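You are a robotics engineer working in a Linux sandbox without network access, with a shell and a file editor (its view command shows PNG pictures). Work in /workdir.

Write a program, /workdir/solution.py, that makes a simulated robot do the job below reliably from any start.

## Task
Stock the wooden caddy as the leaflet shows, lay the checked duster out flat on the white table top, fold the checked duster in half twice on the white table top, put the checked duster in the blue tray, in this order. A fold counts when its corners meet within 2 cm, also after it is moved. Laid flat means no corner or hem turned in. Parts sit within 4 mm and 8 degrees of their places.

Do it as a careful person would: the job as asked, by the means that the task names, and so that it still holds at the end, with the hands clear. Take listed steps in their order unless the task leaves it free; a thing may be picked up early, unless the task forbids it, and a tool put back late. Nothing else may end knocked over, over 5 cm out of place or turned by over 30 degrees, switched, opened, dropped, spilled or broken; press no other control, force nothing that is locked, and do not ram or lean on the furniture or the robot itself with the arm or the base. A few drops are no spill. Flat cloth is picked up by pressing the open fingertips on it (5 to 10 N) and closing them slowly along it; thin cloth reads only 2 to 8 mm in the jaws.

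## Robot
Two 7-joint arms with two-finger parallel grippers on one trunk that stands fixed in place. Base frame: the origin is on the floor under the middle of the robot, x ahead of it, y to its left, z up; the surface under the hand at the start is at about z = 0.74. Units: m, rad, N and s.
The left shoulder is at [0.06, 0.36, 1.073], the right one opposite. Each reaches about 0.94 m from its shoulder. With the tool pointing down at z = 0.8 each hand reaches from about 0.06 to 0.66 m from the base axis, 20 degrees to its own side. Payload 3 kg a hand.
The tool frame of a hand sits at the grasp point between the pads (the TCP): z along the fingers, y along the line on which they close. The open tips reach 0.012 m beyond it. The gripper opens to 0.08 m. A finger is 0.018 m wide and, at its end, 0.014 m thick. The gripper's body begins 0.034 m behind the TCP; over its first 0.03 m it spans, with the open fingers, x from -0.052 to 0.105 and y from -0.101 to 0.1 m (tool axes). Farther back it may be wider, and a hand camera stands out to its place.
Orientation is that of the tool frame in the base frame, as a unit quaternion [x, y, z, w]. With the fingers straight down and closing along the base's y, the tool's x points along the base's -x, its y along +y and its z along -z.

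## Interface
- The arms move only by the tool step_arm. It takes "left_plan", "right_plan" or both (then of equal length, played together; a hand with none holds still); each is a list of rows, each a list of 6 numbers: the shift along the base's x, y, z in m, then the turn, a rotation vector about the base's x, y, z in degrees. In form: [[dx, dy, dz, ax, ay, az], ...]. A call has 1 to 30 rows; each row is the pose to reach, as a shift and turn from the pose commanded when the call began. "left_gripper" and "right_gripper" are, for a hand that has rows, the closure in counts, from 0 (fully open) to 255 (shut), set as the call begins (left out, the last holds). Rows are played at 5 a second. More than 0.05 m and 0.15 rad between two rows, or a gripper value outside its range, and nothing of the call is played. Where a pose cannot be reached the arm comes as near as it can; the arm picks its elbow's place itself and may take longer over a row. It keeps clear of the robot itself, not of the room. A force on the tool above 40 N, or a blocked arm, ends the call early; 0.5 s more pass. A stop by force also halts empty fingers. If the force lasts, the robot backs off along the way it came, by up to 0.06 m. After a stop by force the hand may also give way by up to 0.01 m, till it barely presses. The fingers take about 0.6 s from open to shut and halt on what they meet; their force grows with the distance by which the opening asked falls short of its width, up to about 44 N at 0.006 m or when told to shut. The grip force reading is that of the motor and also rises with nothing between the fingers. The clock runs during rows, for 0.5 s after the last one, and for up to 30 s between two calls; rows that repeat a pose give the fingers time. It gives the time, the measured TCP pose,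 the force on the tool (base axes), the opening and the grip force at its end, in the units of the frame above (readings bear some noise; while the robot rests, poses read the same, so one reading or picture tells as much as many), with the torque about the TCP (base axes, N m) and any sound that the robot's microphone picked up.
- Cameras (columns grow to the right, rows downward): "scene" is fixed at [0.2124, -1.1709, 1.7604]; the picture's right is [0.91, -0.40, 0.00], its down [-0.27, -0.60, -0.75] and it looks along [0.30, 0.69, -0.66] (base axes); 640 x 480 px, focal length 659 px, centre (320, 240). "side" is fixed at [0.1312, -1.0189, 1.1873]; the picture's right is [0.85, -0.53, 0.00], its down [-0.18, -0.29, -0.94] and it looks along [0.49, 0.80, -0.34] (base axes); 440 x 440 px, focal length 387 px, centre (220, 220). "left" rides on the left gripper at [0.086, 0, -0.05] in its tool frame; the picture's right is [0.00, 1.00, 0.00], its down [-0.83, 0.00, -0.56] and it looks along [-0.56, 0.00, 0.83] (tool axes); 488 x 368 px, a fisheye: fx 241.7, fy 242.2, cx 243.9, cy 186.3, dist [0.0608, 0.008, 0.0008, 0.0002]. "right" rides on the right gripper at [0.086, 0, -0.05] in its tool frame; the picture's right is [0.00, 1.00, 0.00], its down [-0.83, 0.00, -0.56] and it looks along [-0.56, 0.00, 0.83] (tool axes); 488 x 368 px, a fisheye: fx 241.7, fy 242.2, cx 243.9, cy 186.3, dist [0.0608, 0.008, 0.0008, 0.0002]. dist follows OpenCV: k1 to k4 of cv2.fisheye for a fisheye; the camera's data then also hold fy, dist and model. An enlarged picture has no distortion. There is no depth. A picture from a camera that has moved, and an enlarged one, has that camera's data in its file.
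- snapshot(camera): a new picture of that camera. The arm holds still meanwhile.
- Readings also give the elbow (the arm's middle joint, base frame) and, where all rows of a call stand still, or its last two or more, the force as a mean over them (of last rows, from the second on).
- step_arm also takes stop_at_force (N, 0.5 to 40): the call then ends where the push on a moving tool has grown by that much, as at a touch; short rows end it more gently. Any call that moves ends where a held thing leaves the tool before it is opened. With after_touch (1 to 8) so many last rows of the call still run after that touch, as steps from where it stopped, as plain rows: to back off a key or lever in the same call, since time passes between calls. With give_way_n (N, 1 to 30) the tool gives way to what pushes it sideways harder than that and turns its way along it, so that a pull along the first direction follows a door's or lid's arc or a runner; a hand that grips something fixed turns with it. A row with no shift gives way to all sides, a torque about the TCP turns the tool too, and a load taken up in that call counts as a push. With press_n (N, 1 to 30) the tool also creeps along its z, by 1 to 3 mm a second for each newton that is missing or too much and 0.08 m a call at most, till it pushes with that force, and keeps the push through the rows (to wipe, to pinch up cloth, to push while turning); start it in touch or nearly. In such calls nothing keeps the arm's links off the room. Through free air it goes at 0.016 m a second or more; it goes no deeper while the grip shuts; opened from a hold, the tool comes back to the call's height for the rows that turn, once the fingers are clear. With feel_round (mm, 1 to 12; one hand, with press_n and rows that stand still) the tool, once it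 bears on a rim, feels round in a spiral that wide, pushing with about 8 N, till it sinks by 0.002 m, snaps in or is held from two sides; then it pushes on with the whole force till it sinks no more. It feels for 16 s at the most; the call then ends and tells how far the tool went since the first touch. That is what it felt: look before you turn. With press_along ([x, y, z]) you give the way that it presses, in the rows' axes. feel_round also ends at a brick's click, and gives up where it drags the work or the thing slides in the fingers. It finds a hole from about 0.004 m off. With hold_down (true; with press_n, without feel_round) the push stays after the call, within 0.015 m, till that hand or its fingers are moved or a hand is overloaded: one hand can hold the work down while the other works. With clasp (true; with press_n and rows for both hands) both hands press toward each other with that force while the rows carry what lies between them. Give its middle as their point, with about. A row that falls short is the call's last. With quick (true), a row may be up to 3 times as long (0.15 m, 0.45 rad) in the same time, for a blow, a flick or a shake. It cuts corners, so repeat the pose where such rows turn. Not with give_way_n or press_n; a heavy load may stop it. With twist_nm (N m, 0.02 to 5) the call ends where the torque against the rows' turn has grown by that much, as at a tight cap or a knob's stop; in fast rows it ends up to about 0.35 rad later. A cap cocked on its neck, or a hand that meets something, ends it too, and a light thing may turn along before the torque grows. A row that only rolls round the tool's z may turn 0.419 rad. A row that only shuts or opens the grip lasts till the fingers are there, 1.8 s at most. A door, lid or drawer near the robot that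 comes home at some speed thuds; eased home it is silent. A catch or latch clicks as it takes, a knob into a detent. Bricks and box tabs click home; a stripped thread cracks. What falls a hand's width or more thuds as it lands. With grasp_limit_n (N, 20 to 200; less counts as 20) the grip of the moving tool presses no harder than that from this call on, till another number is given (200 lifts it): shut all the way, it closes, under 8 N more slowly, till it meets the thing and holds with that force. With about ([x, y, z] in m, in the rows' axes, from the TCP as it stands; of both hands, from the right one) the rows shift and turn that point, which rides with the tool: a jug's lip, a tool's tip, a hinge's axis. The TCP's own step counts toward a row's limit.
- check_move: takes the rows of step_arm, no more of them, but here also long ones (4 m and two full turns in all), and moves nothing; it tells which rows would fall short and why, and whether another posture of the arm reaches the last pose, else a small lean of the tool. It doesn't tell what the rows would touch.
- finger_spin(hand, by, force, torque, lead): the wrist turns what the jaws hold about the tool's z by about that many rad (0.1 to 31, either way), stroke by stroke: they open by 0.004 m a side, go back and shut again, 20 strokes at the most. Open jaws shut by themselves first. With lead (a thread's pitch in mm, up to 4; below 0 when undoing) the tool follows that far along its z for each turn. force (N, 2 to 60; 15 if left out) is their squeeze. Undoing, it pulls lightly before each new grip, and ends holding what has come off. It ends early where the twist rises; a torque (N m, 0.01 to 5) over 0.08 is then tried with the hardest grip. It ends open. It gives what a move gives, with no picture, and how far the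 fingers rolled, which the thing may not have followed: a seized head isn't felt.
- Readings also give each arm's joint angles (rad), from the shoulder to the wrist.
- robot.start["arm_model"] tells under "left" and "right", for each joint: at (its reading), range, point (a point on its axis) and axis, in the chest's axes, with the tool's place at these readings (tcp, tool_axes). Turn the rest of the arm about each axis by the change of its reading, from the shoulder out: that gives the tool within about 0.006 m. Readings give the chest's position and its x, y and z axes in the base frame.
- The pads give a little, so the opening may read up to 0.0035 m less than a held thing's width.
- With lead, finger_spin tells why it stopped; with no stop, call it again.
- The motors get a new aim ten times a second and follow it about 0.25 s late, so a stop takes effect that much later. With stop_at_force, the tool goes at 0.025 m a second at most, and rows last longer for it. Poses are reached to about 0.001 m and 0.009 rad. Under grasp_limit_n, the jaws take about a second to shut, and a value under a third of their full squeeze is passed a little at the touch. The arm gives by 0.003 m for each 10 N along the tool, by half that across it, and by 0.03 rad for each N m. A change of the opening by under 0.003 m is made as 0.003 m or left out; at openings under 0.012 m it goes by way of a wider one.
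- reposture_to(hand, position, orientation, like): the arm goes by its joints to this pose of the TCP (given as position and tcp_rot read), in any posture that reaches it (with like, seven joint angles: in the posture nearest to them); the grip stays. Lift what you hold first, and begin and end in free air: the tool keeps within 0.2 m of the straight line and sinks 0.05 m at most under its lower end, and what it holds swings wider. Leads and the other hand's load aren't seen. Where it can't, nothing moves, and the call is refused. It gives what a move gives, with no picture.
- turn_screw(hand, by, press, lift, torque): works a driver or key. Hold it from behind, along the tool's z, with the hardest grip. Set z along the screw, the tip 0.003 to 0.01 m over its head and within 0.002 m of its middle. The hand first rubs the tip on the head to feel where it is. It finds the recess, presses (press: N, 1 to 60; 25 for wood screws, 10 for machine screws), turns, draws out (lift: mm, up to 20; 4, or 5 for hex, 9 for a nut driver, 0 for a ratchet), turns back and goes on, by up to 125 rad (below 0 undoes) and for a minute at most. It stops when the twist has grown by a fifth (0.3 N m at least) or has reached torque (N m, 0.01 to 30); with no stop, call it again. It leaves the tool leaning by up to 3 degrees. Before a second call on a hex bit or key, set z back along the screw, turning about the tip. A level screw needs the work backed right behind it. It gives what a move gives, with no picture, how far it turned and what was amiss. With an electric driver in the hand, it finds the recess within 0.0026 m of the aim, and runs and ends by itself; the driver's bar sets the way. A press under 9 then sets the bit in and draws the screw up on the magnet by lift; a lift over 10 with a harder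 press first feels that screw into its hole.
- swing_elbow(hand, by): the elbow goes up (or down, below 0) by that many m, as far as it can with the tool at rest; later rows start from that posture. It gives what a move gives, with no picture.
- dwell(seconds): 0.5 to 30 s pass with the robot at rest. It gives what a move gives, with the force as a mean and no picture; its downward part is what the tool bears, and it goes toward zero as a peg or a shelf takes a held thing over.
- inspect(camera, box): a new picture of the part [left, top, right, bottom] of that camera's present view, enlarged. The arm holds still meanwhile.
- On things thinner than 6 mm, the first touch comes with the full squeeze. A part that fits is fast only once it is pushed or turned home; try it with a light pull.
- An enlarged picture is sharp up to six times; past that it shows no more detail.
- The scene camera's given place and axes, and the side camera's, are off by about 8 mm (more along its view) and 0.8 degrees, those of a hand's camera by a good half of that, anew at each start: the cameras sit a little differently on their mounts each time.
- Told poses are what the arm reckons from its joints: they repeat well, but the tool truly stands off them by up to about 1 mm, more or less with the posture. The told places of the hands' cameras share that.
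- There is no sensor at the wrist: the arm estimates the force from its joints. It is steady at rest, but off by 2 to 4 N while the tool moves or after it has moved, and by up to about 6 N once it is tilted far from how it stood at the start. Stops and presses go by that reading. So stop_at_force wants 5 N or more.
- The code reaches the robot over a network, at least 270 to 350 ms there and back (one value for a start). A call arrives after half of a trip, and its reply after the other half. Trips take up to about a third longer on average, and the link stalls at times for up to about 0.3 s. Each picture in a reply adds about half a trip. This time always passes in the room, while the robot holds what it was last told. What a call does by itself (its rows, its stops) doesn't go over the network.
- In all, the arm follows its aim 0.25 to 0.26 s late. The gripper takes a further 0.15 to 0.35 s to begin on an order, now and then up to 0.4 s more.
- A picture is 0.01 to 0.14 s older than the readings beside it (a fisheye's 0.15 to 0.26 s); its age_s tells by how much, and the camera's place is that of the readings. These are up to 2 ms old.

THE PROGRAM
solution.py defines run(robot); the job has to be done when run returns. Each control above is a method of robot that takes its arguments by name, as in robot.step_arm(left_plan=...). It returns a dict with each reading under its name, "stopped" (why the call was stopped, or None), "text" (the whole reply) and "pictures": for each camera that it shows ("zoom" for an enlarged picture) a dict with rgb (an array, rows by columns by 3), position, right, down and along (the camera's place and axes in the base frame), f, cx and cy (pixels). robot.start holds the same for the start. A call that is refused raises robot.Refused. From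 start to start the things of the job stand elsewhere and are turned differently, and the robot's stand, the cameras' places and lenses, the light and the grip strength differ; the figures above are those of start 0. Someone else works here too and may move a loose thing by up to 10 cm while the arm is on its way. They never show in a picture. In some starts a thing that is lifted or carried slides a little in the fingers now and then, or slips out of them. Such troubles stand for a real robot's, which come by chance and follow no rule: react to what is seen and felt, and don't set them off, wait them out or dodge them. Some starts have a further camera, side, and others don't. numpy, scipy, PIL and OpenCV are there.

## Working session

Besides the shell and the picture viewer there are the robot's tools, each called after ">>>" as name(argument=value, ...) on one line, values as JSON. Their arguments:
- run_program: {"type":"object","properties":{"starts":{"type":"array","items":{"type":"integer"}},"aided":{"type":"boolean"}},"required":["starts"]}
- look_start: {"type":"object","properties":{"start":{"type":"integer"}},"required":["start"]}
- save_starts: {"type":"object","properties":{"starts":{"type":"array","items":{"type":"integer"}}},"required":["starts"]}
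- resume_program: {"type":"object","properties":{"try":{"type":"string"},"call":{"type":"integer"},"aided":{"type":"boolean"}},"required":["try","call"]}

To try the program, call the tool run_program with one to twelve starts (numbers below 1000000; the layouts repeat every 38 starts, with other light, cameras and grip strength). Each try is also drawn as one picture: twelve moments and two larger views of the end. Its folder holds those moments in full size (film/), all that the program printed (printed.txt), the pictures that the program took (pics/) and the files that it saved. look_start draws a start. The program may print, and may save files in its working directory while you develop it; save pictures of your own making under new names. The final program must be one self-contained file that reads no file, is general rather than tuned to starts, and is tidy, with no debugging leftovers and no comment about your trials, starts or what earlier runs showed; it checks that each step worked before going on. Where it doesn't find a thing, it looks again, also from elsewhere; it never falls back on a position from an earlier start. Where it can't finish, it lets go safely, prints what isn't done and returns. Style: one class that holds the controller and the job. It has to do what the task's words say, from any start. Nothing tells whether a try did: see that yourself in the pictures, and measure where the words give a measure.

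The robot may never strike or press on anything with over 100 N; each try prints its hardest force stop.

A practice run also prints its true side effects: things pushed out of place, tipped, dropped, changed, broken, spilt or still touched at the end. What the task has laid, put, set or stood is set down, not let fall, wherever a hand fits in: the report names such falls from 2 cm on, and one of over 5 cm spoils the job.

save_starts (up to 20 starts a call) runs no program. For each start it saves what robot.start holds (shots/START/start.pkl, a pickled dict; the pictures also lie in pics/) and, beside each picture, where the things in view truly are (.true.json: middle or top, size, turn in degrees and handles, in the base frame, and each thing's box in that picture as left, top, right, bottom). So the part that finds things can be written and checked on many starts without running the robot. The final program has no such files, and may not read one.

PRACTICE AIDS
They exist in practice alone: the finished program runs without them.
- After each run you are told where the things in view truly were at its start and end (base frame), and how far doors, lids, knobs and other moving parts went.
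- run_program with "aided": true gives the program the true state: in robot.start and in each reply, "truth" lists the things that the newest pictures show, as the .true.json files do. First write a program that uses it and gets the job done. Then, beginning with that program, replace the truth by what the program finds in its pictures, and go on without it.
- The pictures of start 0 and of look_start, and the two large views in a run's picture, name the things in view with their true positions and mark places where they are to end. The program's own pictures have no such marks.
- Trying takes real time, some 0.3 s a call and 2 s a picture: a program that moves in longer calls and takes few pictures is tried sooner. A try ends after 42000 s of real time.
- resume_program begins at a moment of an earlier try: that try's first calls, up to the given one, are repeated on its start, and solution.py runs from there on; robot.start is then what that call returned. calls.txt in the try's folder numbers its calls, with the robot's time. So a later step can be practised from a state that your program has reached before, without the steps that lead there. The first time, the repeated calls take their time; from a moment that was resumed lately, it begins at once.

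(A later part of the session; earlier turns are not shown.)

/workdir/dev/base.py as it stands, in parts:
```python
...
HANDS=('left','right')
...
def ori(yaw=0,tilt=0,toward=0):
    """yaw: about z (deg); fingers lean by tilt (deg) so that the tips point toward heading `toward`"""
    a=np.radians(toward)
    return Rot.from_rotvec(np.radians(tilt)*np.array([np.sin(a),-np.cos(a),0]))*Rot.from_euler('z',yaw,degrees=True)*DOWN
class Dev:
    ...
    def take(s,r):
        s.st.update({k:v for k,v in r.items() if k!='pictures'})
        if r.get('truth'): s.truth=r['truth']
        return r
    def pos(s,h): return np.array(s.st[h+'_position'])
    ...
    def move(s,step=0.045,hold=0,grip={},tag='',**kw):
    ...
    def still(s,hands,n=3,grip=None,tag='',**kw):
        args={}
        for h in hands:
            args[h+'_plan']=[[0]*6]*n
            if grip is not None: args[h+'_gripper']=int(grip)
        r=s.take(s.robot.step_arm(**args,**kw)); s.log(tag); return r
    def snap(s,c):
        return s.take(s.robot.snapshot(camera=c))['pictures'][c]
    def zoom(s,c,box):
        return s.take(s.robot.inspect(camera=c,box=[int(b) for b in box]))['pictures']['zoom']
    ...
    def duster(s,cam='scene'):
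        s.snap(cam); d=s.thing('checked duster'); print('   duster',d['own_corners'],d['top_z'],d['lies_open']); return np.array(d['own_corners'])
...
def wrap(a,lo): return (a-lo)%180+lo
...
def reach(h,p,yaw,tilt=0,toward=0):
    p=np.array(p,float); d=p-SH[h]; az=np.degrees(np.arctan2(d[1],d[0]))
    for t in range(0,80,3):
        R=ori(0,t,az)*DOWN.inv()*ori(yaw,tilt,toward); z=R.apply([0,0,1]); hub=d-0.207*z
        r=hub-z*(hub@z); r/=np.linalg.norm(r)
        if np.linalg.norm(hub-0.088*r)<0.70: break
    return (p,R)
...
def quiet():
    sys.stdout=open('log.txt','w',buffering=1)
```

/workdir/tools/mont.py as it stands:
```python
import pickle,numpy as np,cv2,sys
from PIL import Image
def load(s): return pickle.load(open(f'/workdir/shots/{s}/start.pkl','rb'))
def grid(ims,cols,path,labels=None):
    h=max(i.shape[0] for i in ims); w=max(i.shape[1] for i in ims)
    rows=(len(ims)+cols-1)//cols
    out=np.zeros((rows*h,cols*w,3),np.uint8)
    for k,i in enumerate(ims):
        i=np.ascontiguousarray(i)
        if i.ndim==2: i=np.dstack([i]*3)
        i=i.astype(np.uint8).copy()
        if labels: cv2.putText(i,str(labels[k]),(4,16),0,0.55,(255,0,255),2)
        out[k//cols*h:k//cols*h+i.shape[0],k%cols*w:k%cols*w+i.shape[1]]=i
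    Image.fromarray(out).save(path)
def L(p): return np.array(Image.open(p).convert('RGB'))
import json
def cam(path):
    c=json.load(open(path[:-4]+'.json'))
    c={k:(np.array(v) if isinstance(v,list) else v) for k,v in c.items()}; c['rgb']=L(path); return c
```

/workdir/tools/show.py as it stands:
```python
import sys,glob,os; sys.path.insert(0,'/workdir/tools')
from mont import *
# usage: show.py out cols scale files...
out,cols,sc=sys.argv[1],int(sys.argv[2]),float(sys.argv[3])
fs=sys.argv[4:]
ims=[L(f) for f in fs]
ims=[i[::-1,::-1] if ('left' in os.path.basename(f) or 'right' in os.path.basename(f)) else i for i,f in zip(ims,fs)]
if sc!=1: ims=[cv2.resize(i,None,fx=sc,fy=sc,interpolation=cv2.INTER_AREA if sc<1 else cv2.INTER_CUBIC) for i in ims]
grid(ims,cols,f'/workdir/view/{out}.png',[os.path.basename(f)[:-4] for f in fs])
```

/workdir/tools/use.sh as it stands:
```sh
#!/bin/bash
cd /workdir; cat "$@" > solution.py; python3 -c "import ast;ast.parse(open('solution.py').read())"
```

View /workdir/runs/010_start34/film.png

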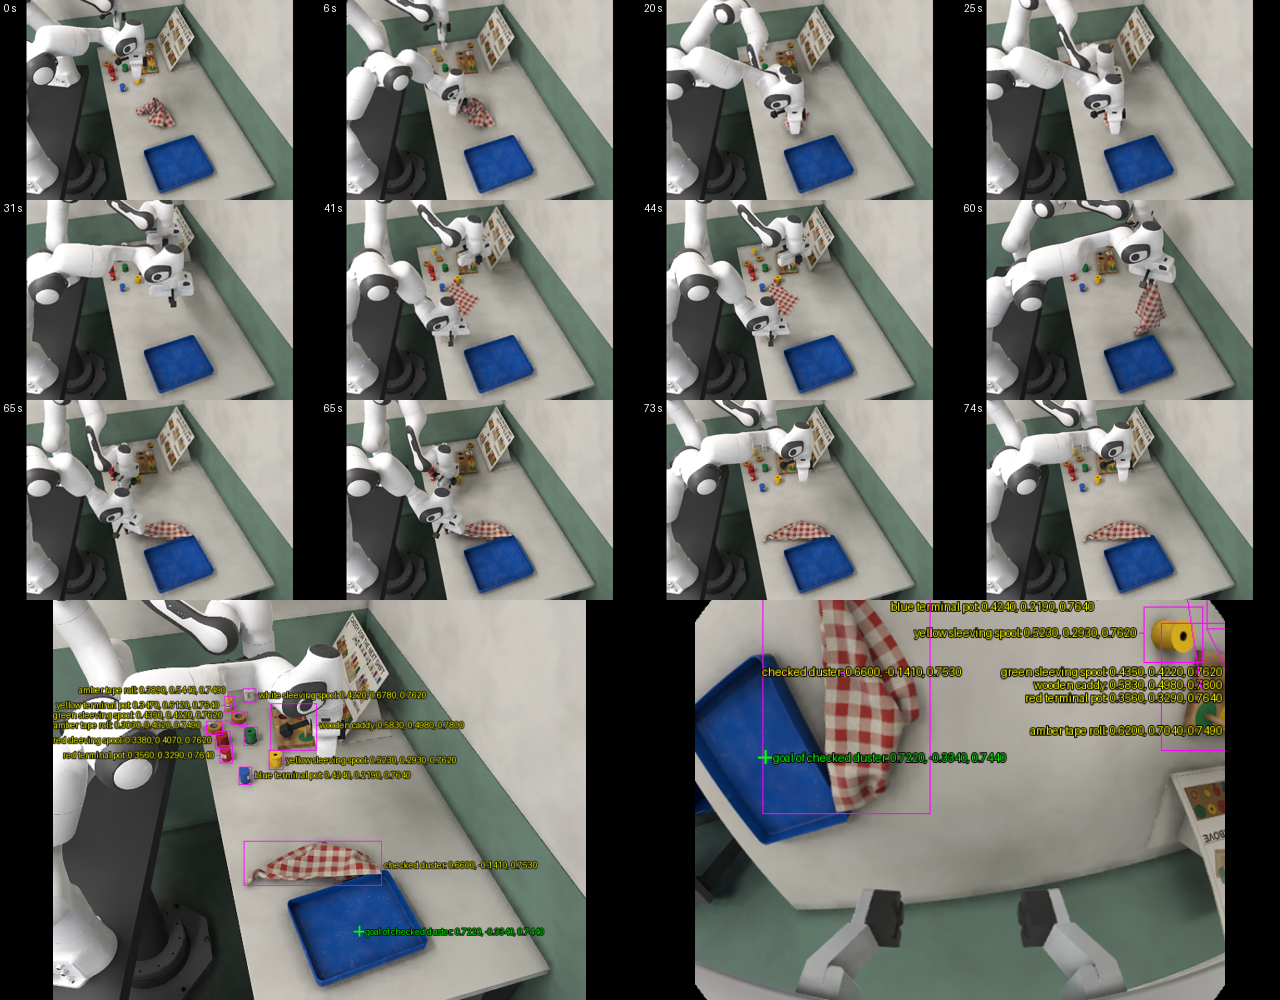

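```bash
cd /workdir && cat runs/009_start34/calls.txt | cut -c1-150; for s in 13 2 21; do echo $s; grep -n duster runs/009_start$s/printed.txt | tail -1; tail -3 runs/009_start$s/calls.txt | cut -c1-100; done
```

```text
1 1.7 s step_arm
2 3.1 s step_arm
3 4.8 s step_arm
4 6.2 s step_arm
5 10.0 s step_arm
6 10.4 s snapshot
7 14.4 s step_arm
8 14.8 s snapshot
9 18.2 s step_arm
10 18.5 s snapshot
11 20.4 s step_arm
12 22.0 s step_arm
13 23.7 s step_arm
14 25.4 s step_arm
15 29.3 s step_arm
16 29.6 s snapshot
17 30.2 s snapshot
18 30.7 s snapshot
19 34.3 s step_arm
20 34.8 s snapshot
21 35.2 s snapshot
22 35.8 s snapshot
23 37.2 s step_arm
24 38.6 s step_arm
25 41.1 s step_arm
26 41.4 s snapshot
27 42.0 s snapshot
13
21:   duster [[0.474, -0.169, 0.775], [0.575, -0.087, 0.742], [0.482, 0.274, 0.759], [0.708, 0.118, 0.743]] 0.807 0.49
25 47.8 s step_arm
26 48.1 s snapshot
27 48.6 s snapshot
2
21:   duster [[0.53, -0.064, 0.746], [0.551, 0.239, 0.742], [0.544, 0.402, 0.741], [0.629, 0.278, 0.741]] 0.776 0.24
25 42.8 s step_arm
26 43.2 s snapshot
27 43.7 s snapshot
21
21:   duster [[0.494, -0.326, 0.742], [0.579, -0.049, 0.758], [0.476, 0.124, 0.761], [0.676, -0.061, 0.743]] 0.783 0.36
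25 45.3 s step_arm
26 45.6 s snapshot
27 46.0 s snapshot
```

```bash
cd /workdir && cat > dev/e7.py <<'E'
def run(robot):
    quiet(); s=Dev(robot); s.take(robot.dwell(seconds=0.5))
    C=s.duster()
    s.still(['left'],1,255,tag='empty'); s.still(['left'],1,0)
    for inset,op,press,dyaw in ((0.035,50,7,0),(0.045,60,7,0),(0.035,40,7,90),(0.035,30,7,0)):
        C=s.duster(); D=C[3]
        a=(C[0]-D)[:2]; b=(C[2]-D)[:2]; u=-(a/np.linalg.norm(a)+b/np.linalg.norm(b)); u/=np.linalg.norm(u)
        p=D[:2]-inset*u; yaw=wrap(np.degrees(np.arctan2(u[1],u[0]))+dyaw,-130)
        print('TRY',inset,op,press,dyaw)
        R=ori(yaw); g=int(255*(1-op/80))
        s.move(left=[((p[0],p[1],0.82),R),((p[0],p[1],0.757),R)],grip={'left':g},tag='down')
        s.still(['left'],4,press_n=press,tag='press'); s.zoom('left',[84,48,404,368])
        s.still(['left'],1,255,press_n=press,tag='shut'); s.zoom('left',[84,48,404,368])
        s.move(left=((p[0]-0.01*u[0],p[1]-0.01*u[1],0.80),None)); s.zoom('left',[84,48,404,368]); s.duster()
        s.move(left=((p[0],p[1],0.758),None)); s.still(['left'],1,g)
        s.move(left=((p[0],p[1],0.82),None)); s.zoom('left',[84,48,404,368])
    s.duster()
E
tools/use.sh dev/base.py dev/e7.py
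```

```text
(no output)
```

>>> resume_program(try="009_start34", call=27, aided=true)

```text
start 34: the program ran to its end; ended at 122 s after 57 calls; force stops 0; side effects: sk cloth is still touched; picture: runs/011_start34/film.png
truly, at the start (base frame, m): wooden caddy middle [0.583, 0.498, 0.78], turned -84.0 degrees; white sleeving spool middle [0.422, 0.678, 0.762], turned 2.0 degrees; red sleeving spool middle [0.338, 0.407, 0.762], turned 130.0 degrees; yellow sleeving spool middle [0.523, 0.293, 0.762], turned 134.0 degrees; green sleeving spool middle [0.435, 0.422, 0.762], turned 30.0 degrees; blue terminal pot middle [0.426, 0.219, 0.764], turned 130.0 degrees; red terminal pot middle [0.356, 0.329, 0.764], turned -94.0 degrees; yellow terminal pot middle [0.347, 0.612, 0.764], turned -7.0 degrees; amber tape roll middle [0.303, 0.492, 0.749], turned 161.0 degrees; amber tape roll middle [0.389, 0.544, 0.749], turned -90.0 degrees; amber tape roll middle [0.62, 0.704, 0.749], turned -160.0 degrees; checked duster middle [0.631, 0.011, 0.766], its own corners [[0.51, 0.058, 0.741], [0.594, 0.01, 0.741], [0.739, -0.057, 0.741], [0.566, -0.049, 0.743]], 21% lying open; white table top top [0.691, 0.121, 0.74], turned -77.0 degrees; tray top [0.722, -0.334, 0.744], turned -72.0 degrees
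truly, at the end (base frame, m): wooden caddy middle [0.583, 0.498, 0.78], turned -84.0 degrees; white sleeving spool middle [0.422, 0.678, 0.762], turned 2.0 degrees; red sleeving spool middle [0.338, 0.407, 0.762], turned 130.0 degrees; yellow sleeving spool middle [0.523, 0.293, 0.762], turned 134.0 degrees; green sleeving spool middle [0.435, 0.422, 0.762], turned 30.0 degrees; blue terminal pot middle [0.424, 0.219, 0.764], turned 130.0 degrees; red terminal pot middle [0.356, 0.329, 0.764], turned -94.0 degrees; yellow terminal pot middle [0.347, 0.612, 0.764], turned -7.0 degrees; amber tape roll middle [0.303, 0.492, 0.749], turned 161.0 degrees; amber tape roll middle [0.389, 0.544, 0.749], turned -90.0 degrees; amber tape roll middle [0.62, 0.704, 0.749], turned -160.0 degrees; checked duster middle [0.535, 0.061, 0.745], its own corners [[0.491, -0.192, 0.757], [0.569, 0.087, 0.752], [0.5, 0.282, 0.777], [0.703, 0.116, 0.75]], 43% lying open; white table top top [0.691, 0.121, 0.74], turned -77.0 degrees; tray top [0.722, -0.334, 0.744], turned -72.0 degrees; blue tray middle [0.722, -0.334, 0.757], turned -72.0 degrees
```

```bash
cd /workdir && cut -c1-110 runs/011_start34/log.txt; ls runs/011_start34/pics | head -50; python3 tools/show.py a 4 0.7 runs/011_start34/pics/*zoom*.png
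```

```text
   duster [[0.491, -0.193, 0.757], [0.544, 0.092, 0.745], [0.497, 0.291, 0.777], [0.666, 0.135, 0.742]] 0.777 
  45.9/   12 empty l p[0.631, 0.15, 1.0] f[-0.2, 1.2, 0.8] w0.0 r p[0.492, -0.17, 0.764] f[0.9, -1.0, -1.2] w0
  47.8/   18  l p[0.631, 0.15, 1.0] f[-0.4, 1.1, 0.8] w0.08 r p[0.492, -0.17, 0.764] f[0.8, -0.9, -1.1] w0.002
   duster [[0.491, -0.193, 0.757], [0.544, 0.092, 0.745], [0.497, 0.291, 0.777], [0.666, 0.135, 0.742]] 0.777 
TRY 0.035 50 7 0
  51.4/   28 down l p[0.632, 0.129, 0.757] f[0.2, 0.5, 1.4] w0.0499 r p[0.491, -0.17, 0.764] f[1.4, -0.3, -1.4
  53.1/   34 press l p[0.632, 0.129, 0.754] f[-1.1, 0.5, 6.5] w0.0499 r p[0.491, -0.17, 0.765] f[1.2, -0.3, -1
  59.5/   56 shut l p[0.632, 0.129, 0.754] f[1.1, -0.4, 7.1] w0.0031 r p[0.492, -0.17, 0.764] f[1.3, 0.1, -1.4
  61.8/   65  l p[0.62, 0.128, 0.796] f[-0.5, 2.3, 1.8] w0.0023 r p[0.492, -0.17, 0.764] f[1.4, -0.4, -1.4] w0
   duster [[0.491, -0.192, 0.757], [0.549, 0.094, 0.748], [0.498, 0.291, 0.777], [0.645, 0.133, 0.798]] 0.798 
  64.0/   74  l p[0.632, 0.129, 0.76] f[-0.5, 0.8, 1.0] w0.0023 r p[0.491, -0.17, 0.765] f[0.4, 0.0, -0.6] w0.
  65.9/   80  l p[0.632, 0.129, 0.758] f[0.3, 1.2, 1.0] w0.0503 r p[0.492, -0.17, 0.764] f[0.4, -0.2, -0.7] w0
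  67.1/   83  l p[0.631, 0.13, 0.82] f[0.4, 2.0, 0.6] w0.0503 r p[0.492, -0.17, 0.764] f[-0.1, 0.1, -1.1] w0.0
   duster [[0.491, -0.192, 0.757], [0.549, 0.092, 0.745], [0.497, 0.291, 0.777], [0.674, 0.135, 0.751]] 0.777 
TRY 0.045 60 7 0
  69.8/   92 down l p[0.63, 0.126, 0.757] f[0.3, 1.8, 0.8] w0.0605 r p[0.491, -0.17, 0.765] f[0.0, -0.6, -0.9]
  71.4/   98 press l p[0.631, 0.126, 0.754] f[-1.9, 2.6, 7.4] w0.0601 r p[0.491, -0.17, 0.765] f[-0.4, -0.5, -
  77.8/  121 shut l p[0.63, 0.125, 0.754] f[-1.6, -1.7, 7.1] w0.0043 r p[0.492, -0.169, 0.764] f[1.0, 1.1, -1.
  79.7/  128  l p[0.619, 0.127, 0.797] f[-1.0, -0.1, 0.9] w0.0039 r p[0.492, -0.169, 0.764] f[0.1, -0.2, -2.0]
   duster [[0.491, -0.192, 0.757], [0.556, 0.093, 0.762], [0.5, 0.289, 0.778], [0.64, 0.138, 0.813]] 0.813 0.3
  81.8/  136  l p[0.63, 0.126, 0.759] f[-1.7, -1.2, 1.1] w0.0043 r p[0.492, -0.169, 0.765] f[1.9, 0.2, -1.9] w
  83.5/  141  l p[0.63, 0.128, 0.758] f[0.0, 0.9, 0.5] w0.0605 r p[0.492, -0.17, 0.764] f[0.5, -2.0, -2.2] w0.
  84.7/  144  l p[0.63, 0.127, 0.82] f[1.1, -0.2, 0.0] w0.0605 r p[0.492, -0.17, 0.764] f[0.3, -2.1, -2.3] w0.
   duster [[0.491, -0.192, 0.757], [0.557, 0.09, 0.748], [0.5, 0.289, 0.778], [0.68, 0.124, 0.764]] 0.778 0.4
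TRY 0.035 40 7 90
  89.4/  159 down l p[0.646, 0.119, 0.758] f[-0.2, 0.4, 1.6] w0.0402 r p[0.492, -0.169, 0.765] f[0.1, -0.7, -1
  91.0/  164 press l p[0.646, 0.119, 0.754] f[-1.8, 1.7, 6.9] w0.0402 r p[0.492, -0.17, 0.765] f[0.3, -0.6, -1
  93.6/  176 shut l p[0.646, 0.119, 0.754] f[-0.3, 0.3, 7.1] w0.002 r p[0.492, -0.169, 0.765] f[0.2, -0.7, -1.
  95.4/  182  l p[0.634, 0.118, 0.797] f[1.5, 0.8, 1.0] w0.002 r p[0.492, -0.17, 0.764] f[0.2, -0.5, -2.2] w0.
   duster [[0.491, -0.192, 0.757], [0.569, 0.088, 0.751], [0.501, 0.288, 0.776], [0.657, 0.119, 0.764]] 0.795 
  97.8/  191  l p[0.646, 0.118, 0.759] f[-1.6, 1.0, 2.7] w0.002 r p[0.492, -0.169, 0.764] f[0.0, 0.5, -1.6] w0
  99.4/  196  l p[0.646, 0.118, 0.759] f[-1.5, 1.3, 2.7] w0.0398 r p[0.492, -0.17, 0.764] f[-0.1, 0.5, -1.6] w
 100.7/  199  l p[0.645, 0.12, 0.82] f[-0.9, 1.1, 0.6] w0.0398 r p[0.492, -0.17, 0.764] f[0.2, 0.1, -1.5] w0.0
   duster [[0.491, -0.192, 0.757], [0.569, 0.088, 0.751], [0.501, 0.288, 0.776], [0.693, 0.128, 0.741]] 0.776 
TRY 0.035 30 7 0
 105.4/  214 down l p[0.659, 0.122, 0.758] f[0.1, 1.2, 2.5] w0.03 r p[0.491, -0.169, 0.765] f[0.9, -0.3, -1.7]
 107.2/  219 press l p[0.659, 0.122, 0.754] f[-1.5, 2.5, 5.5] w0.03 r p[0.492, -0.17, 0.764] f[1.2, -0.5, -1.8
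 113.6/  243 shut l p[0.659, 0.122, 0.754] f[-2.3, 0.2, 6.3] w0.0008 r p[0.492, -0.169, 0.764] f[1.4, -0.3, -1
 115.5/  251  l p[0.648, 0.121, 0.798] f[-0.4, 0.2, -0.7] w0.0008 r p[0.492, -0.169, 0.764] f[0.7, -1.2, -0.9]
   duster [[0.491, -0.192, 0.757], [0.569, 0.087, 0.751], [0.5, 0.282, 0.777], [0.702, 0.117, 0.751]] 0.777 0.
 117.7/  260  l p[0.658, 0.122, 0.758] f[-0.3, 1.8, 2.4] w0.0008 r p[0.492, -0.17, 0.764] f[2.2, -0.8, 0.4] w0
 119.1/  265  l p[0.658, 0.122, 0.758] f[-0.7, 1.8, 2.1] w0.0296 r p[0.492, -0.17, 0.764] f[2.0, -0.8, 0.5] w0
 120.5/  270  l p[0.658, 0.123, 0.82] f[-0.2, -0.5, 0.8] w0.0296 r p[0.492, -0.169, 0.765] f[2.4, -1.1, -0.5] 
   duster [[0.491, -0.192, 0.757], [0.569, 0.087, 0.752], [0.5, 0.282, 0.777], [0.703, 0.116, 0.75]] 0.777 0.4
035_left.json
035_left.png
037_scene.json
037_scene.png
040_scene.json
040_scene.png
043_zoom.json
043_zoom.png
047_zoom.json
047_zoom.png
049_zoom.json
049_zoom.png
050_scene.json
050_scene.png
054_zoom.json
054_zoom.png
055_scene.json
055_scene.png
058_zoom.json
058_zoom.png
061_zoom.json
061_zoom.png
063_zoom.json
063_zoom.png
064_scene.json
064_scene.png
068_zoom.json
068_zoom.png
069_scene.json
069_scene.png
073_zoom.json
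073_zoom.png
075_zoom.json
075_zoom.png
077_zoom.json
077_zoom.png
078_scene.json
078_scene.png
082_zoom.json
082_zoom.png
083_scene.json
083_scene.png
087_zoom.json
087_zoom.png
090_zoom.json
090_zoom.png
092_zoom.json
092_zoom.png
093_scene.json
093_scene.png
```

View /workdir/view/a.png

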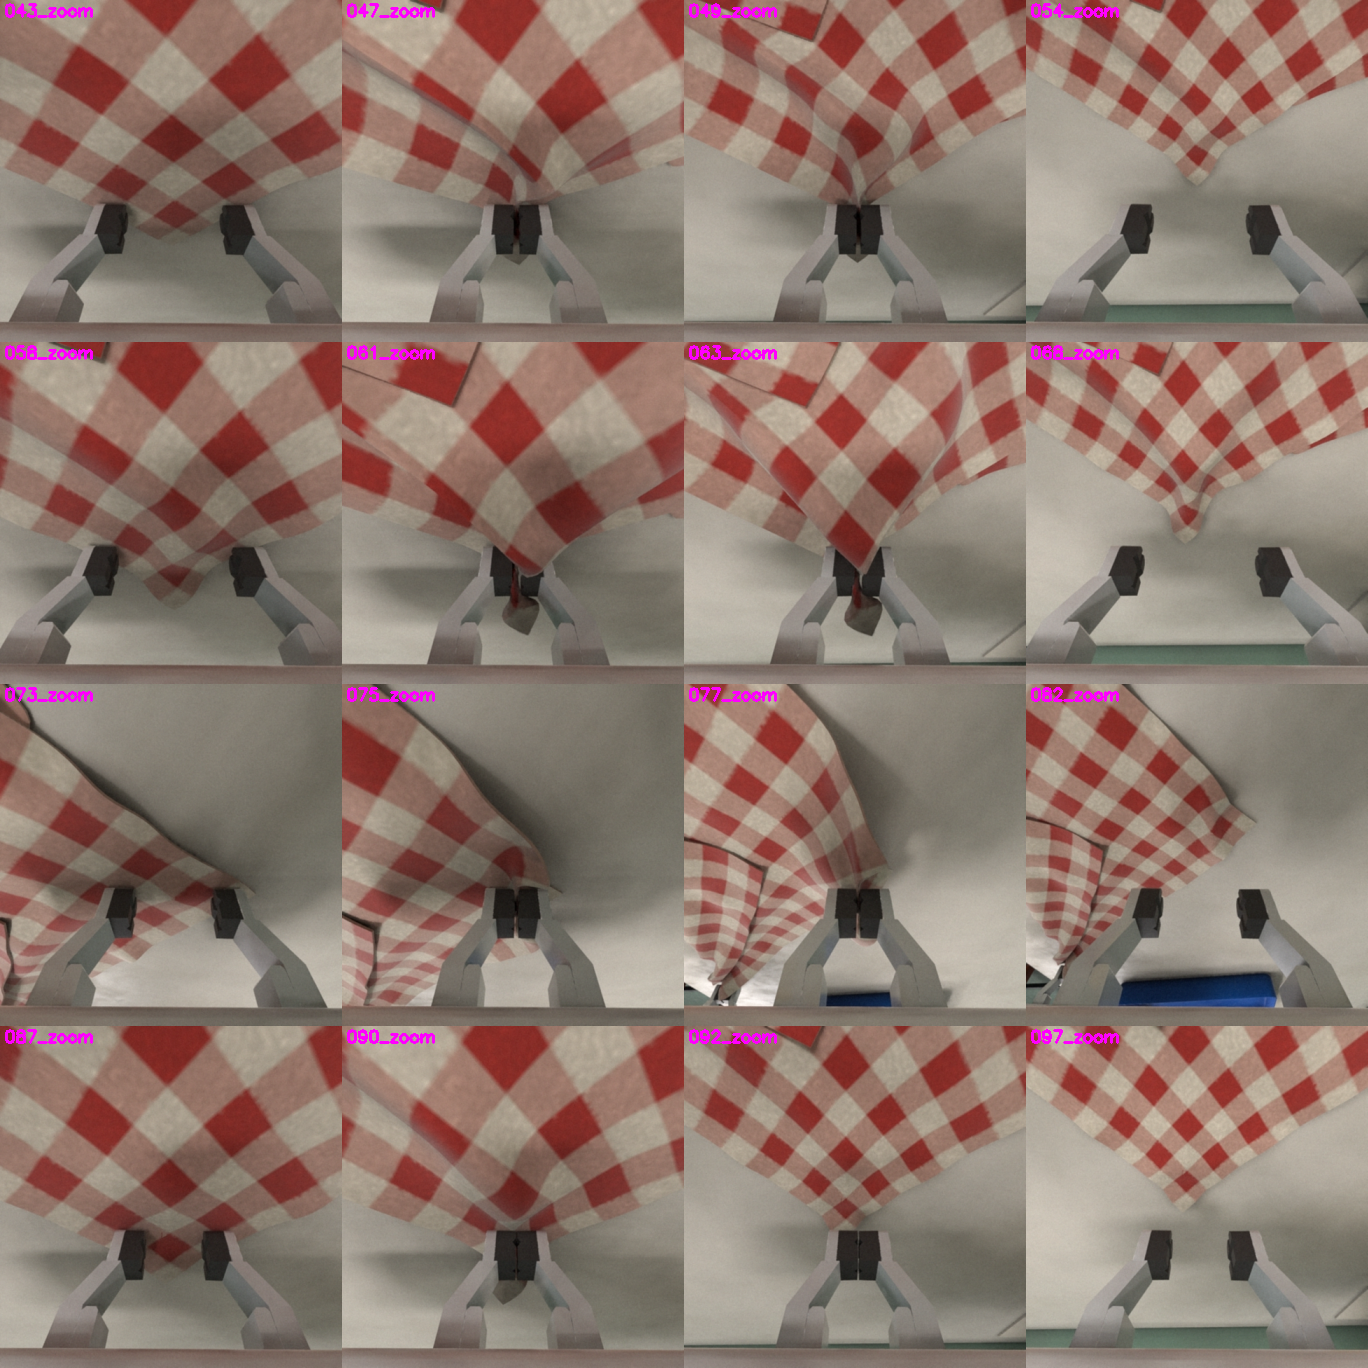

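```bash
cd /workdir && cat > dev/e8.py <<'E'
def bis(C,k):
    D=C[k]; a=(C[k-1]-D)[:2]; b=(C[(k+1)%4]-D)[:2]; u=-(a/np.linalg.norm(a)+b/np.linalg.norm(b)); return u/np.linalg.norm(u)
def pinch2(s,P,op=48,press=7):
    g=int(255*(1-op/80)); H=list(P)
    s.move(**{h:[((P[h][0][0],P[h][0][1],0.83),P[h][1]),((P[h][0][0],P[h][0][1],0.757),P[h][1])] for h in H},grip={h:g for h in H},tag='down')
    s.still(H,3,press_n=press,tag='press'); s.still(H,1,255,press_n=press,tag='shut')
def run(robot):
    quiet(); s=Dev(robot); s.take(robot.dwell(seconds=0.5))
    C=s.duster(); u=bis(C,3); p=C[3,:2]-0.035*u
    pinch2(s,{'left':(p,ori(9))})
    y=0.02
    def pair(x,z,half,yl=0,yr=0): return reach('left',(x,y+half,z),yl),reach('right',(x,y-half,z),yr)
    def both(*ps,**kw): s.move(left=[p[0] for p in ps],right=[p[1] for p in ps],**kw)
    s.move(left=((p[0],p[1],0.88),None),right=(s.pos('right')+[0,0.02,0.12],None))
    both(pair(0.72,1.15,0.15,70,60),pair(0.76,1.15,0.168,110,60),hold=2)
    C=s.duster(); s.snap('side')
    both(pair(0.76,1.05,0.168,110,60),pair(0.60,0.88,0.168,110,60),pair(0.47,0.79,0.168,110,60),pair(0.44,0.76,0.168,110,60),step=0.03)
    C=s.duster(); s.snap('side')
    s.still(HANDS,1,60)
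    s.move(left=[((0.43,y+0.19,0.9),None),((0.5,0.3,1.05),ori())],right=[((0.43,y-0.19,0.9),None),((0.55,y,1.05),ori())])
    C=s.duster(); s.snap('right')
E
tools/use.sh dev/base.py dev/e8.py
```

```text
(no output)
```

>>> resume_program(try="009_start34", call=27, aided=true)

```text
start 34: the program ran to its end; ended at 76 s after 16 calls; force stops 0; side effects: none; picture: runs/012_start34/film.png
truly, at the start (base frame, m): wooden caddy middle [0.583, 0.498, 0.78], turned -84.0 degrees; white sleeving spool middle [0.422, 0.678, 0.762], turned 2.0 degrees; red sleeving spool middle [0.338, 0.407, 0.762], turned 130.0 degrees; yellow sleeving spool middle [0.523, 0.293, 0.762], turned 134.0 degrees; green sleeving spool middle [0.435, 0.422, 0.762], turned 30.0 degrees; blue terminal pot middle [0.426, 0.219, 0.764], turned 130.0 degrees; red terminal pot middle [0.356, 0.329, 0.764], turned -94.0 degrees; yellow terminal pot middle [0.347, 0.612, 0.764], turned -7.0 degrees; amber tape roll middle [0.303, 0.492, 0.749], turned 161.0 degrees; amber tape roll middle [0.389, 0.544, 0.749], turned -90.0 degrees; amber tape roll middle [0.62, 0.704, 0.749], turned -160.0 degrees; checked duster middle [0.631, 0.011, 0.766], its own corners [[0.51, 0.058, 0.741], [0.594, 0.01, 0.741], [0.739, -0.057, 0.741], [0.566, -0.049, 0.743]], 21% lying open; white table top top [0.691, 0.121, 0.74], turned -77.0 degrees; tray top [0.722, -0.334, 0.744], turned -72.0 degrees
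truly, at the end (base frame, m): wooden caddy middle [0.583, 0.498, 0.78], turned -84.0 degrees; white sleeving spool middle [0.422, 0.678, 0.762], turned 2.0 degrees; red sleeving spool middle [0.338, 0.407, 0.762], turned 130.0 degrees; yellow sleeving spool middle [0.523, 0.293, 0.762], turned 134.0 degrees; green sleeving spool middle [0.435, 0.422, 0.762], turned 30.0 degrees; blue terminal pot middle [0.424, 0.219, 0.764], turned 130.0 degrees; red terminal pot middle [0.356, 0.329, 0.764], turned -94.0 degrees; yellow terminal pot middle [0.347, 0.612, 0.764], turned -7.0 degrees; amber tape roll middle [0.303, 0.492, 0.749], turned 161.0 degrees; amber tape roll middle [0.389, 0.544, 0.749], turned -90.0 degrees; amber tape roll middle [0.62, 0.704, 0.749], turned -160.0 degrees; checked duster middle [0.553, 0.043, 0.744], its own corners [[0.425, -0.169, 0.743], [0.717, -0.138, 0.741], [0.66, 0.272, 0.741], [0.465, 0.199, 0.775]], 83% lying open; white table top top [0.691, 0.121, 0.74], turned -77.0 degrees; tray top [0.722, -0.334, 0.744], turned -72.0 degrees
```

```bash
cd /workdir && cut -c1-170 runs/012_start34/log.txt; ls runs/012_start34/pics/*.png | tail -7; python3 tools/show.py a 3 1 $(ls runs/012_start34/pics/*.png | tail -6)
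```

```text
   duster [[0.491, -0.193, 0.757], [0.544, 0.092, 0.745], [0.497, 0.291, 0.777], [0.666, 0.135, 0.742]] 0.777 0.4
  47.3/   16 down l p[0.632, 0.13, 0.757] f[1.1, 0.5, 3.4] w0.0488 r p[0.491, -0.17, 0.764] f[-0.4, -2.4, 0.0] w0.0023 None
  49.6/   23 press l p[0.632, 0.13, 0.754] f[1.4, 0.5, 2.8] w0.0488 r p[0.491, -0.17, 0.764] f[0.4, -2.1, 0.2] w0.0023 None
  55.4/   41 shut l p[0.632, 0.129, 0.754] f[1.3, -0.2, 7.0] w0.0023 r p[0.491, -0.17, 0.764] f[0.6, -1.8, 0.3] w0.0023 None
  56.9/   47  l p[0.631, 0.129, 0.876] f[-0.8, 1.4, 1.2] w0.0023 r p[0.492, -0.149, 0.884] f[1.1, -1.3, -0.4] w0.0023 None
  60.8/   58  l p[0.76, 0.187, 1.151] f[-1.8, -1.4, 0.4] w0.0023 r p[0.76, -0.148, 1.15] f[0.8, 1.2, -2.5] w0.0023 None
   duster [[0.748, -0.167, 1.142], [0.746, -0.141, 0.867], [0.816, 0.2, 0.89], [0.756, 0.218, 1.152]] 1.157 0.13
  66.9/   76  l p[0.44, 0.189, 0.761] f[0.8, -2.6, 3.0] w0.0023 r p[0.441, -0.148, 0.76] f[1.5, 1.3, 0.2] w0.0023 None
   duster [[0.428, -0.168, 0.752], [0.716, -0.141, 0.741], [0.67, 0.268, 0.741], [0.449, 0.216, 0.763]] 0.767 0.81
  69.9/   86  l p[0.44, 0.189, 0.761] f[0.9, 0.0, 0.7] w0.0616 r p[0.44, -0.149, 0.761] f[1.1, -1.8, -2.0] w0.0608 None
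  74.9/   88  l p[0.5, 0.301, 1.049] f[-1.2, 0.4, 0.1] w0.0616 r p[0.55, 0.02, 1.049] f[2.2, -0.4, -1.0] w0.0608 None
   duster [[0.425, -0.169, 0.743], [0.717, -0.138, 0.741], [0.66, 0.272, 0.741], [0.465, 0.199, 0.775]] 0.775 0.83
runs/012_start34/pics/038_scene.png
runs/012_start34/pics/047_scene.png
runs/012_start34/pics/048_side.png
runs/012_start34/pics/051_scene.png
runs/012_start34/pics/052_side.png
runs/012_start34/pics/056_scene.png
runs/012_start34/pics/057_right.png
```

View /workdir/view/a.png

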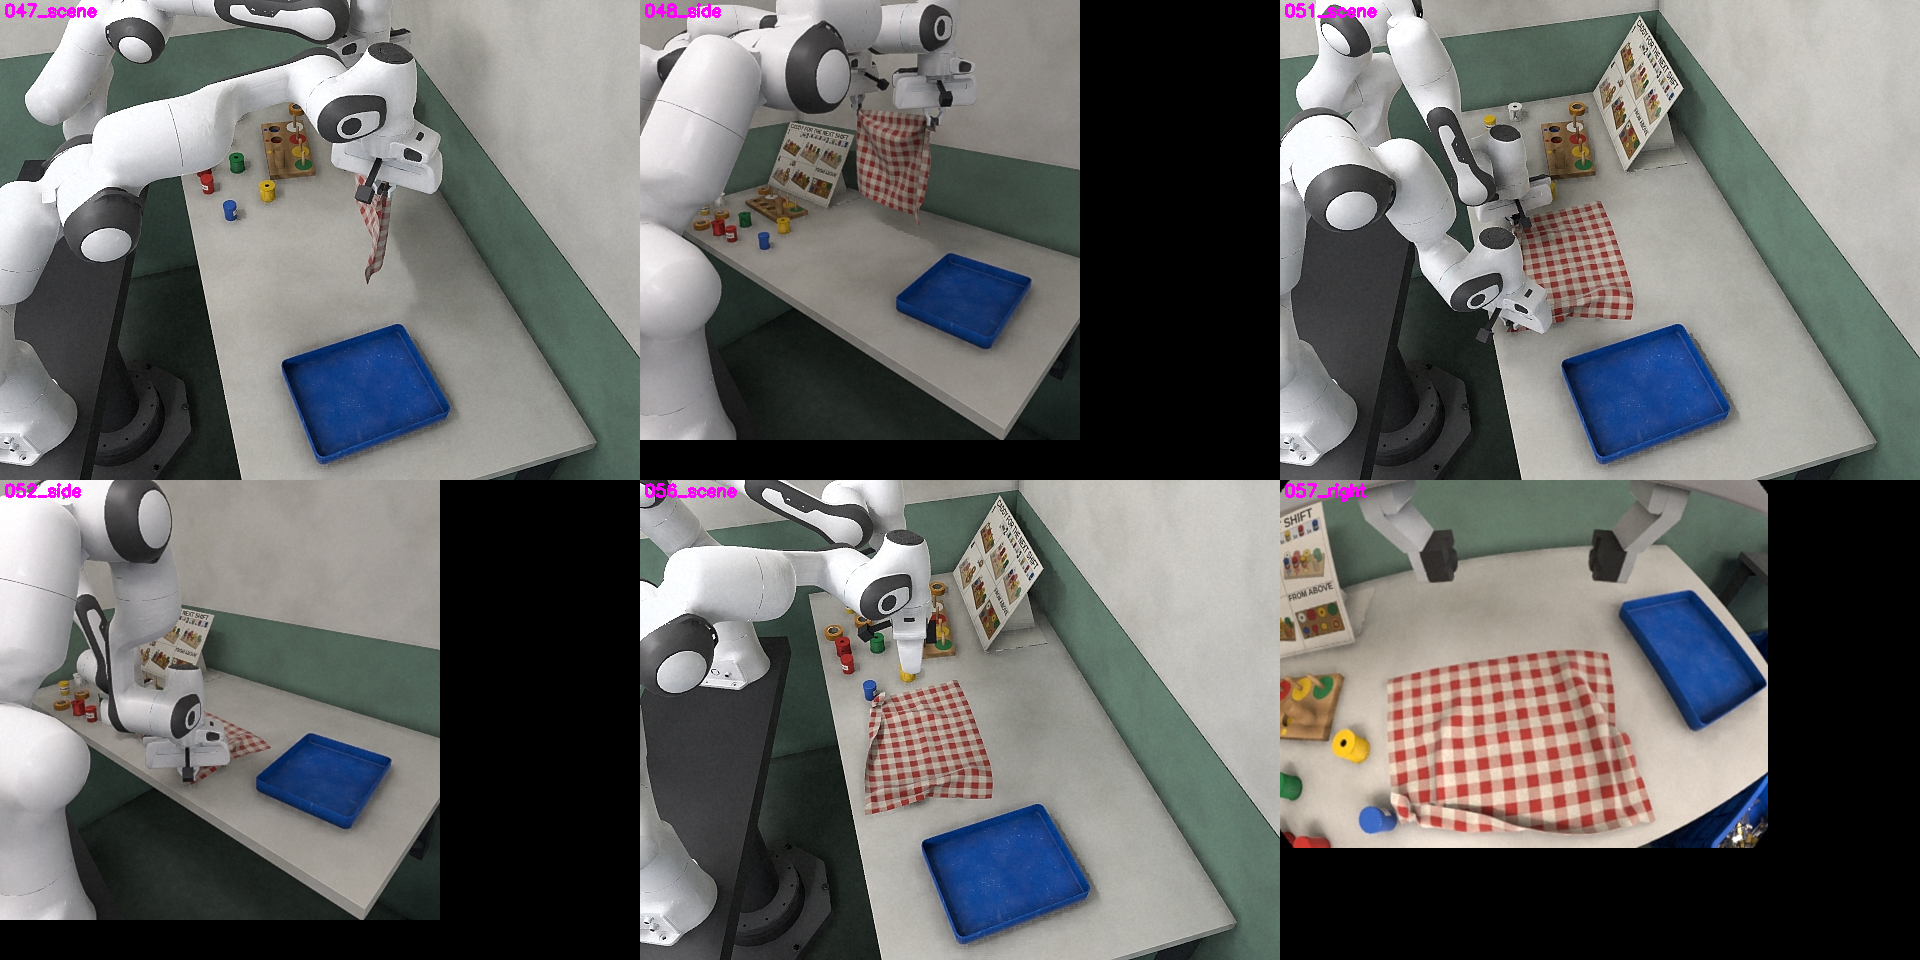

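```bash
cd /workdir && head -7 dev/e8.py | head -6 > dev/h.py && cat > dev/e9.py <<'E'
def run(robot):
    quiet(); s=Dev(robot); s.take(robot.dwell(seconds=0.5))
    C=s.duster(); K={'left':2,'right':1}
    e=(C[2]-C[1])[:2]; e/=np.linalg.norm(e); n=np.array([e[1],-e[0]]); a=np.degrees(np.arctan2(n[1],n[0]))
    s.move(right=((0.65,-0.15,1.0),None))
    P={'left':(C[2,:2]-0.025*(n+e),ori(a+45)),'right':(C[1,:2]-0.025*(n-e),ori(a-45))}
    pinch2(s,P)
    def at(d,z,k=0): return {h:((*(P[h][0]+d*n-0.05*e+k*e*(1 if h=='left' else -1)),z),P[h][1]) for h in P}
    def both(*ps,**kw): s.move(left=[p['left'] for p in ps],right=[p['right'] for p in ps],**kw)
    both(at(-0.05,0.95),at(-0.2,1.12),hold=2); C=s.duster(); s.snap('side')
    both(at(-0.2,1.05),at(-0.05,0.88),at(0.06,0.79),at(0.11,0.76),step=0.03)
    C=s.duster(); s.snap('side')
    s.still(HANDS,1,60)
    both(at(0.11,0.9))
    s.move(left=[((0.5,0.35,1.05),ori())],right=[((0.62,0,1.05),ori())])
    C=s.duster(); s.snap('right')
E
tools/use.sh dev/base.py dev/h.py dev/e9.py; tail -2 runs/012_start34/calls.txt
```

```text
42 75.3 s snapshot
43 75.8 s snapshot
```

>>> resume_program(try="012_start34", call=43, aided=true)

```text
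start 34: the program ran to its end; ended at 108 s after 17 calls; force stops 0; side effects: none; picture: runs/013_start34/film.png
truly, at the start (base frame, m): wooden caddy middle [0.583, 0.498, 0.78], turned -84.0 degrees; white sleeving spool middle [0.422, 0.678, 0.762], turned 2.0 degrees; red sleeving spool middle [0.338, 0.407, 0.762], turned 130.0 degrees; yellow sleeving spool middle [0.523, 0.293, 0.762], turned 134.0 degrees; green sleeving spool middle [0.435, 0.422, 0.762], turned 30.0 degrees; blue terminal pot middle [0.426, 0.219, 0.764], turned 130.0 degrees; red terminal pot middle [0.356, 0.329, 0.764], turned -94.0 degrees; yellow terminal pot middle [0.347, 0.612, 0.764], turned -7.0 degrees; amber tape roll middle [0.303, 0.492, 0.749], turned 161.0 degrees; amber tape roll middle [0.389, 0.544, 0.749], turned -90.0 degrees; amber tape roll middle [0.62, 0.704, 0.749], turned -160.0 degrees; checked duster middle [0.631, 0.011, 0.766], its own corners [[0.51, 0.058, 0.741], [0.594, 0.01, 0.741], [0.739, -0.057, 0.741], [0.566, -0.049, 0.743]], 21% lying open; white table top top [0.691, 0.121, 0.74], turned -77.0 degrees; tray top [0.722, -0.334, 0.744], turned -72.0 degrees
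truly, at the end (base frame, m): wooden caddy middle [0.583, 0.498, 0.78], turned -84.0 degrees; red sleeving spool middle [0.338, 0.407, 0.762], turned 130.0 degrees; yellow sleeving spool middle [0.523, 0.293, 0.762], turned 134.0 degrees; green sleeving spool middle [0.435, 0.422, 0.762], turned 30.0 degrees; blue terminal pot middle [0.424, 0.219, 0.764], turned 130.0 degrees; red terminal pot middle [0.356, 0.329, 0.764], turned -94.0 degrees; yellow terminal pot middle [0.347, 0.612, 0.764], turned -7.0 degrees; amber tape roll middle [0.303, 0.492, 0.749], turned 161.0 degrees; amber tape roll middle [0.389, 0.544, 0.749], turned -90.0 degrees; amber tape roll middle [0.62, 0.704, 0.749], turned -160.0 degrees; checked duster middle [0.659, 0.007, 0.743], its own corners [[0.547, -0.223, 0.744], [0.823, -0.165, 0.741], [0.78, 0.234, 0.752], [0.478, 0.186, 0.743]], 92% lying open; white table top top [0.691, 0.121, 0.74], turned -77.0 degrees; tray top [0.722, -0.339, 0.744], turned -73.0 degrees
```

```bash
cd /workdir && cut -c1-170 runs/013_start34/log.txt; python3 tools/show.py a 3 1 $(ls runs/013_start34/pics/*.png | tail -6 | grep -v scene)
```

```text
   duster [[0.425, -0.169, 0.743], [0.717, -0.138, 0.741], [0.66, 0.272, 0.741], [0.465, 0.199, 0.775]] 0.775 0.83
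  79.8/    2  l p[0.5, 0.3, 1.049] f[-0.3, 0.8, 0.4] w0.0616 r p[0.65, -0.15, 1.0] f[0.7, -0.6, -1.4] w0.0608 None
  82.7/    4 down l p[0.639, 0.244, 0.756] f[-0.2, 1.2, 0.4] w0.0484 r p[0.69, -0.116, 0.757] f[0.7, -0.8, -1.5] w0.0476 None
  84.2/    7 press l p[0.639, 0.244, 0.754] f[-1.1, 1.7, 9.1] w0.0484 r p[0.69, -0.116, 0.754] f[-0.4, -1.8, 7.0] w0.0476 None
  90.2/   23 shut l p[0.639, 0.242, 0.754] f[1.4, -2.5, 7.3] w0.0027 r p[0.69, -0.114, 0.754] f[0.0, 0.1, 7.2] w0.0023 None
  93.6/   33  l p[0.446, 0.168, 1.117] f[0.7, -3.3, -0.2] w0.0027 r p[0.496, -0.195, 1.115] f[0.4, 4.1, 0.4] w0.0023 None
   duster [[0.522, -0.2, 0.85], [0.505, -0.207, 1.105], [0.476, 0.184, 1.109], [0.404, 0.175, 0.854]] 1.115 0.17
  99.1/   48  l p[0.754, 0.209, 0.761] f[-1.0, -1.2, 0.9] w0.0027 r p[0.805, -0.151, 0.762] f[1.2, 1.1, -0.6] w0.0023 None
   duster [[0.548, -0.223, 0.742], [0.818, -0.163, 0.741], [0.783, 0.226, 0.752], [0.478, 0.187, 0.742]] 0.759 0.88
 101.5/   55  l p[0.755, 0.21, 0.76] f[-1.1, 0.4, 0.5] w0.0608 r p[0.805, -0.152, 0.76] f[2.0, -1.0, -1.5] w0.0616 None
 103.2/   56  l p[0.755, 0.21, 0.9] f[-0.4, 1.7, -0.2] w0.0608 r p[0.805, -0.152, 0.9] f[1.5, -0.8, -1.4] w0.0616 None
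 106.4/   58  l p[0.5, 0.349, 1.051] f[-0.6, 1.9, 0.2] w0.0608 r p[0.621, -0.001, 1.051] f[-0.4, -1.2, -0.9] w0.0616 None
   duster [[0.547, -0.223, 0.744], [0.823, -0.165, 0.741], [0.78, 0.234, 0.752], [0.478, 0.186, 0.743]] 0.76 0.92
```

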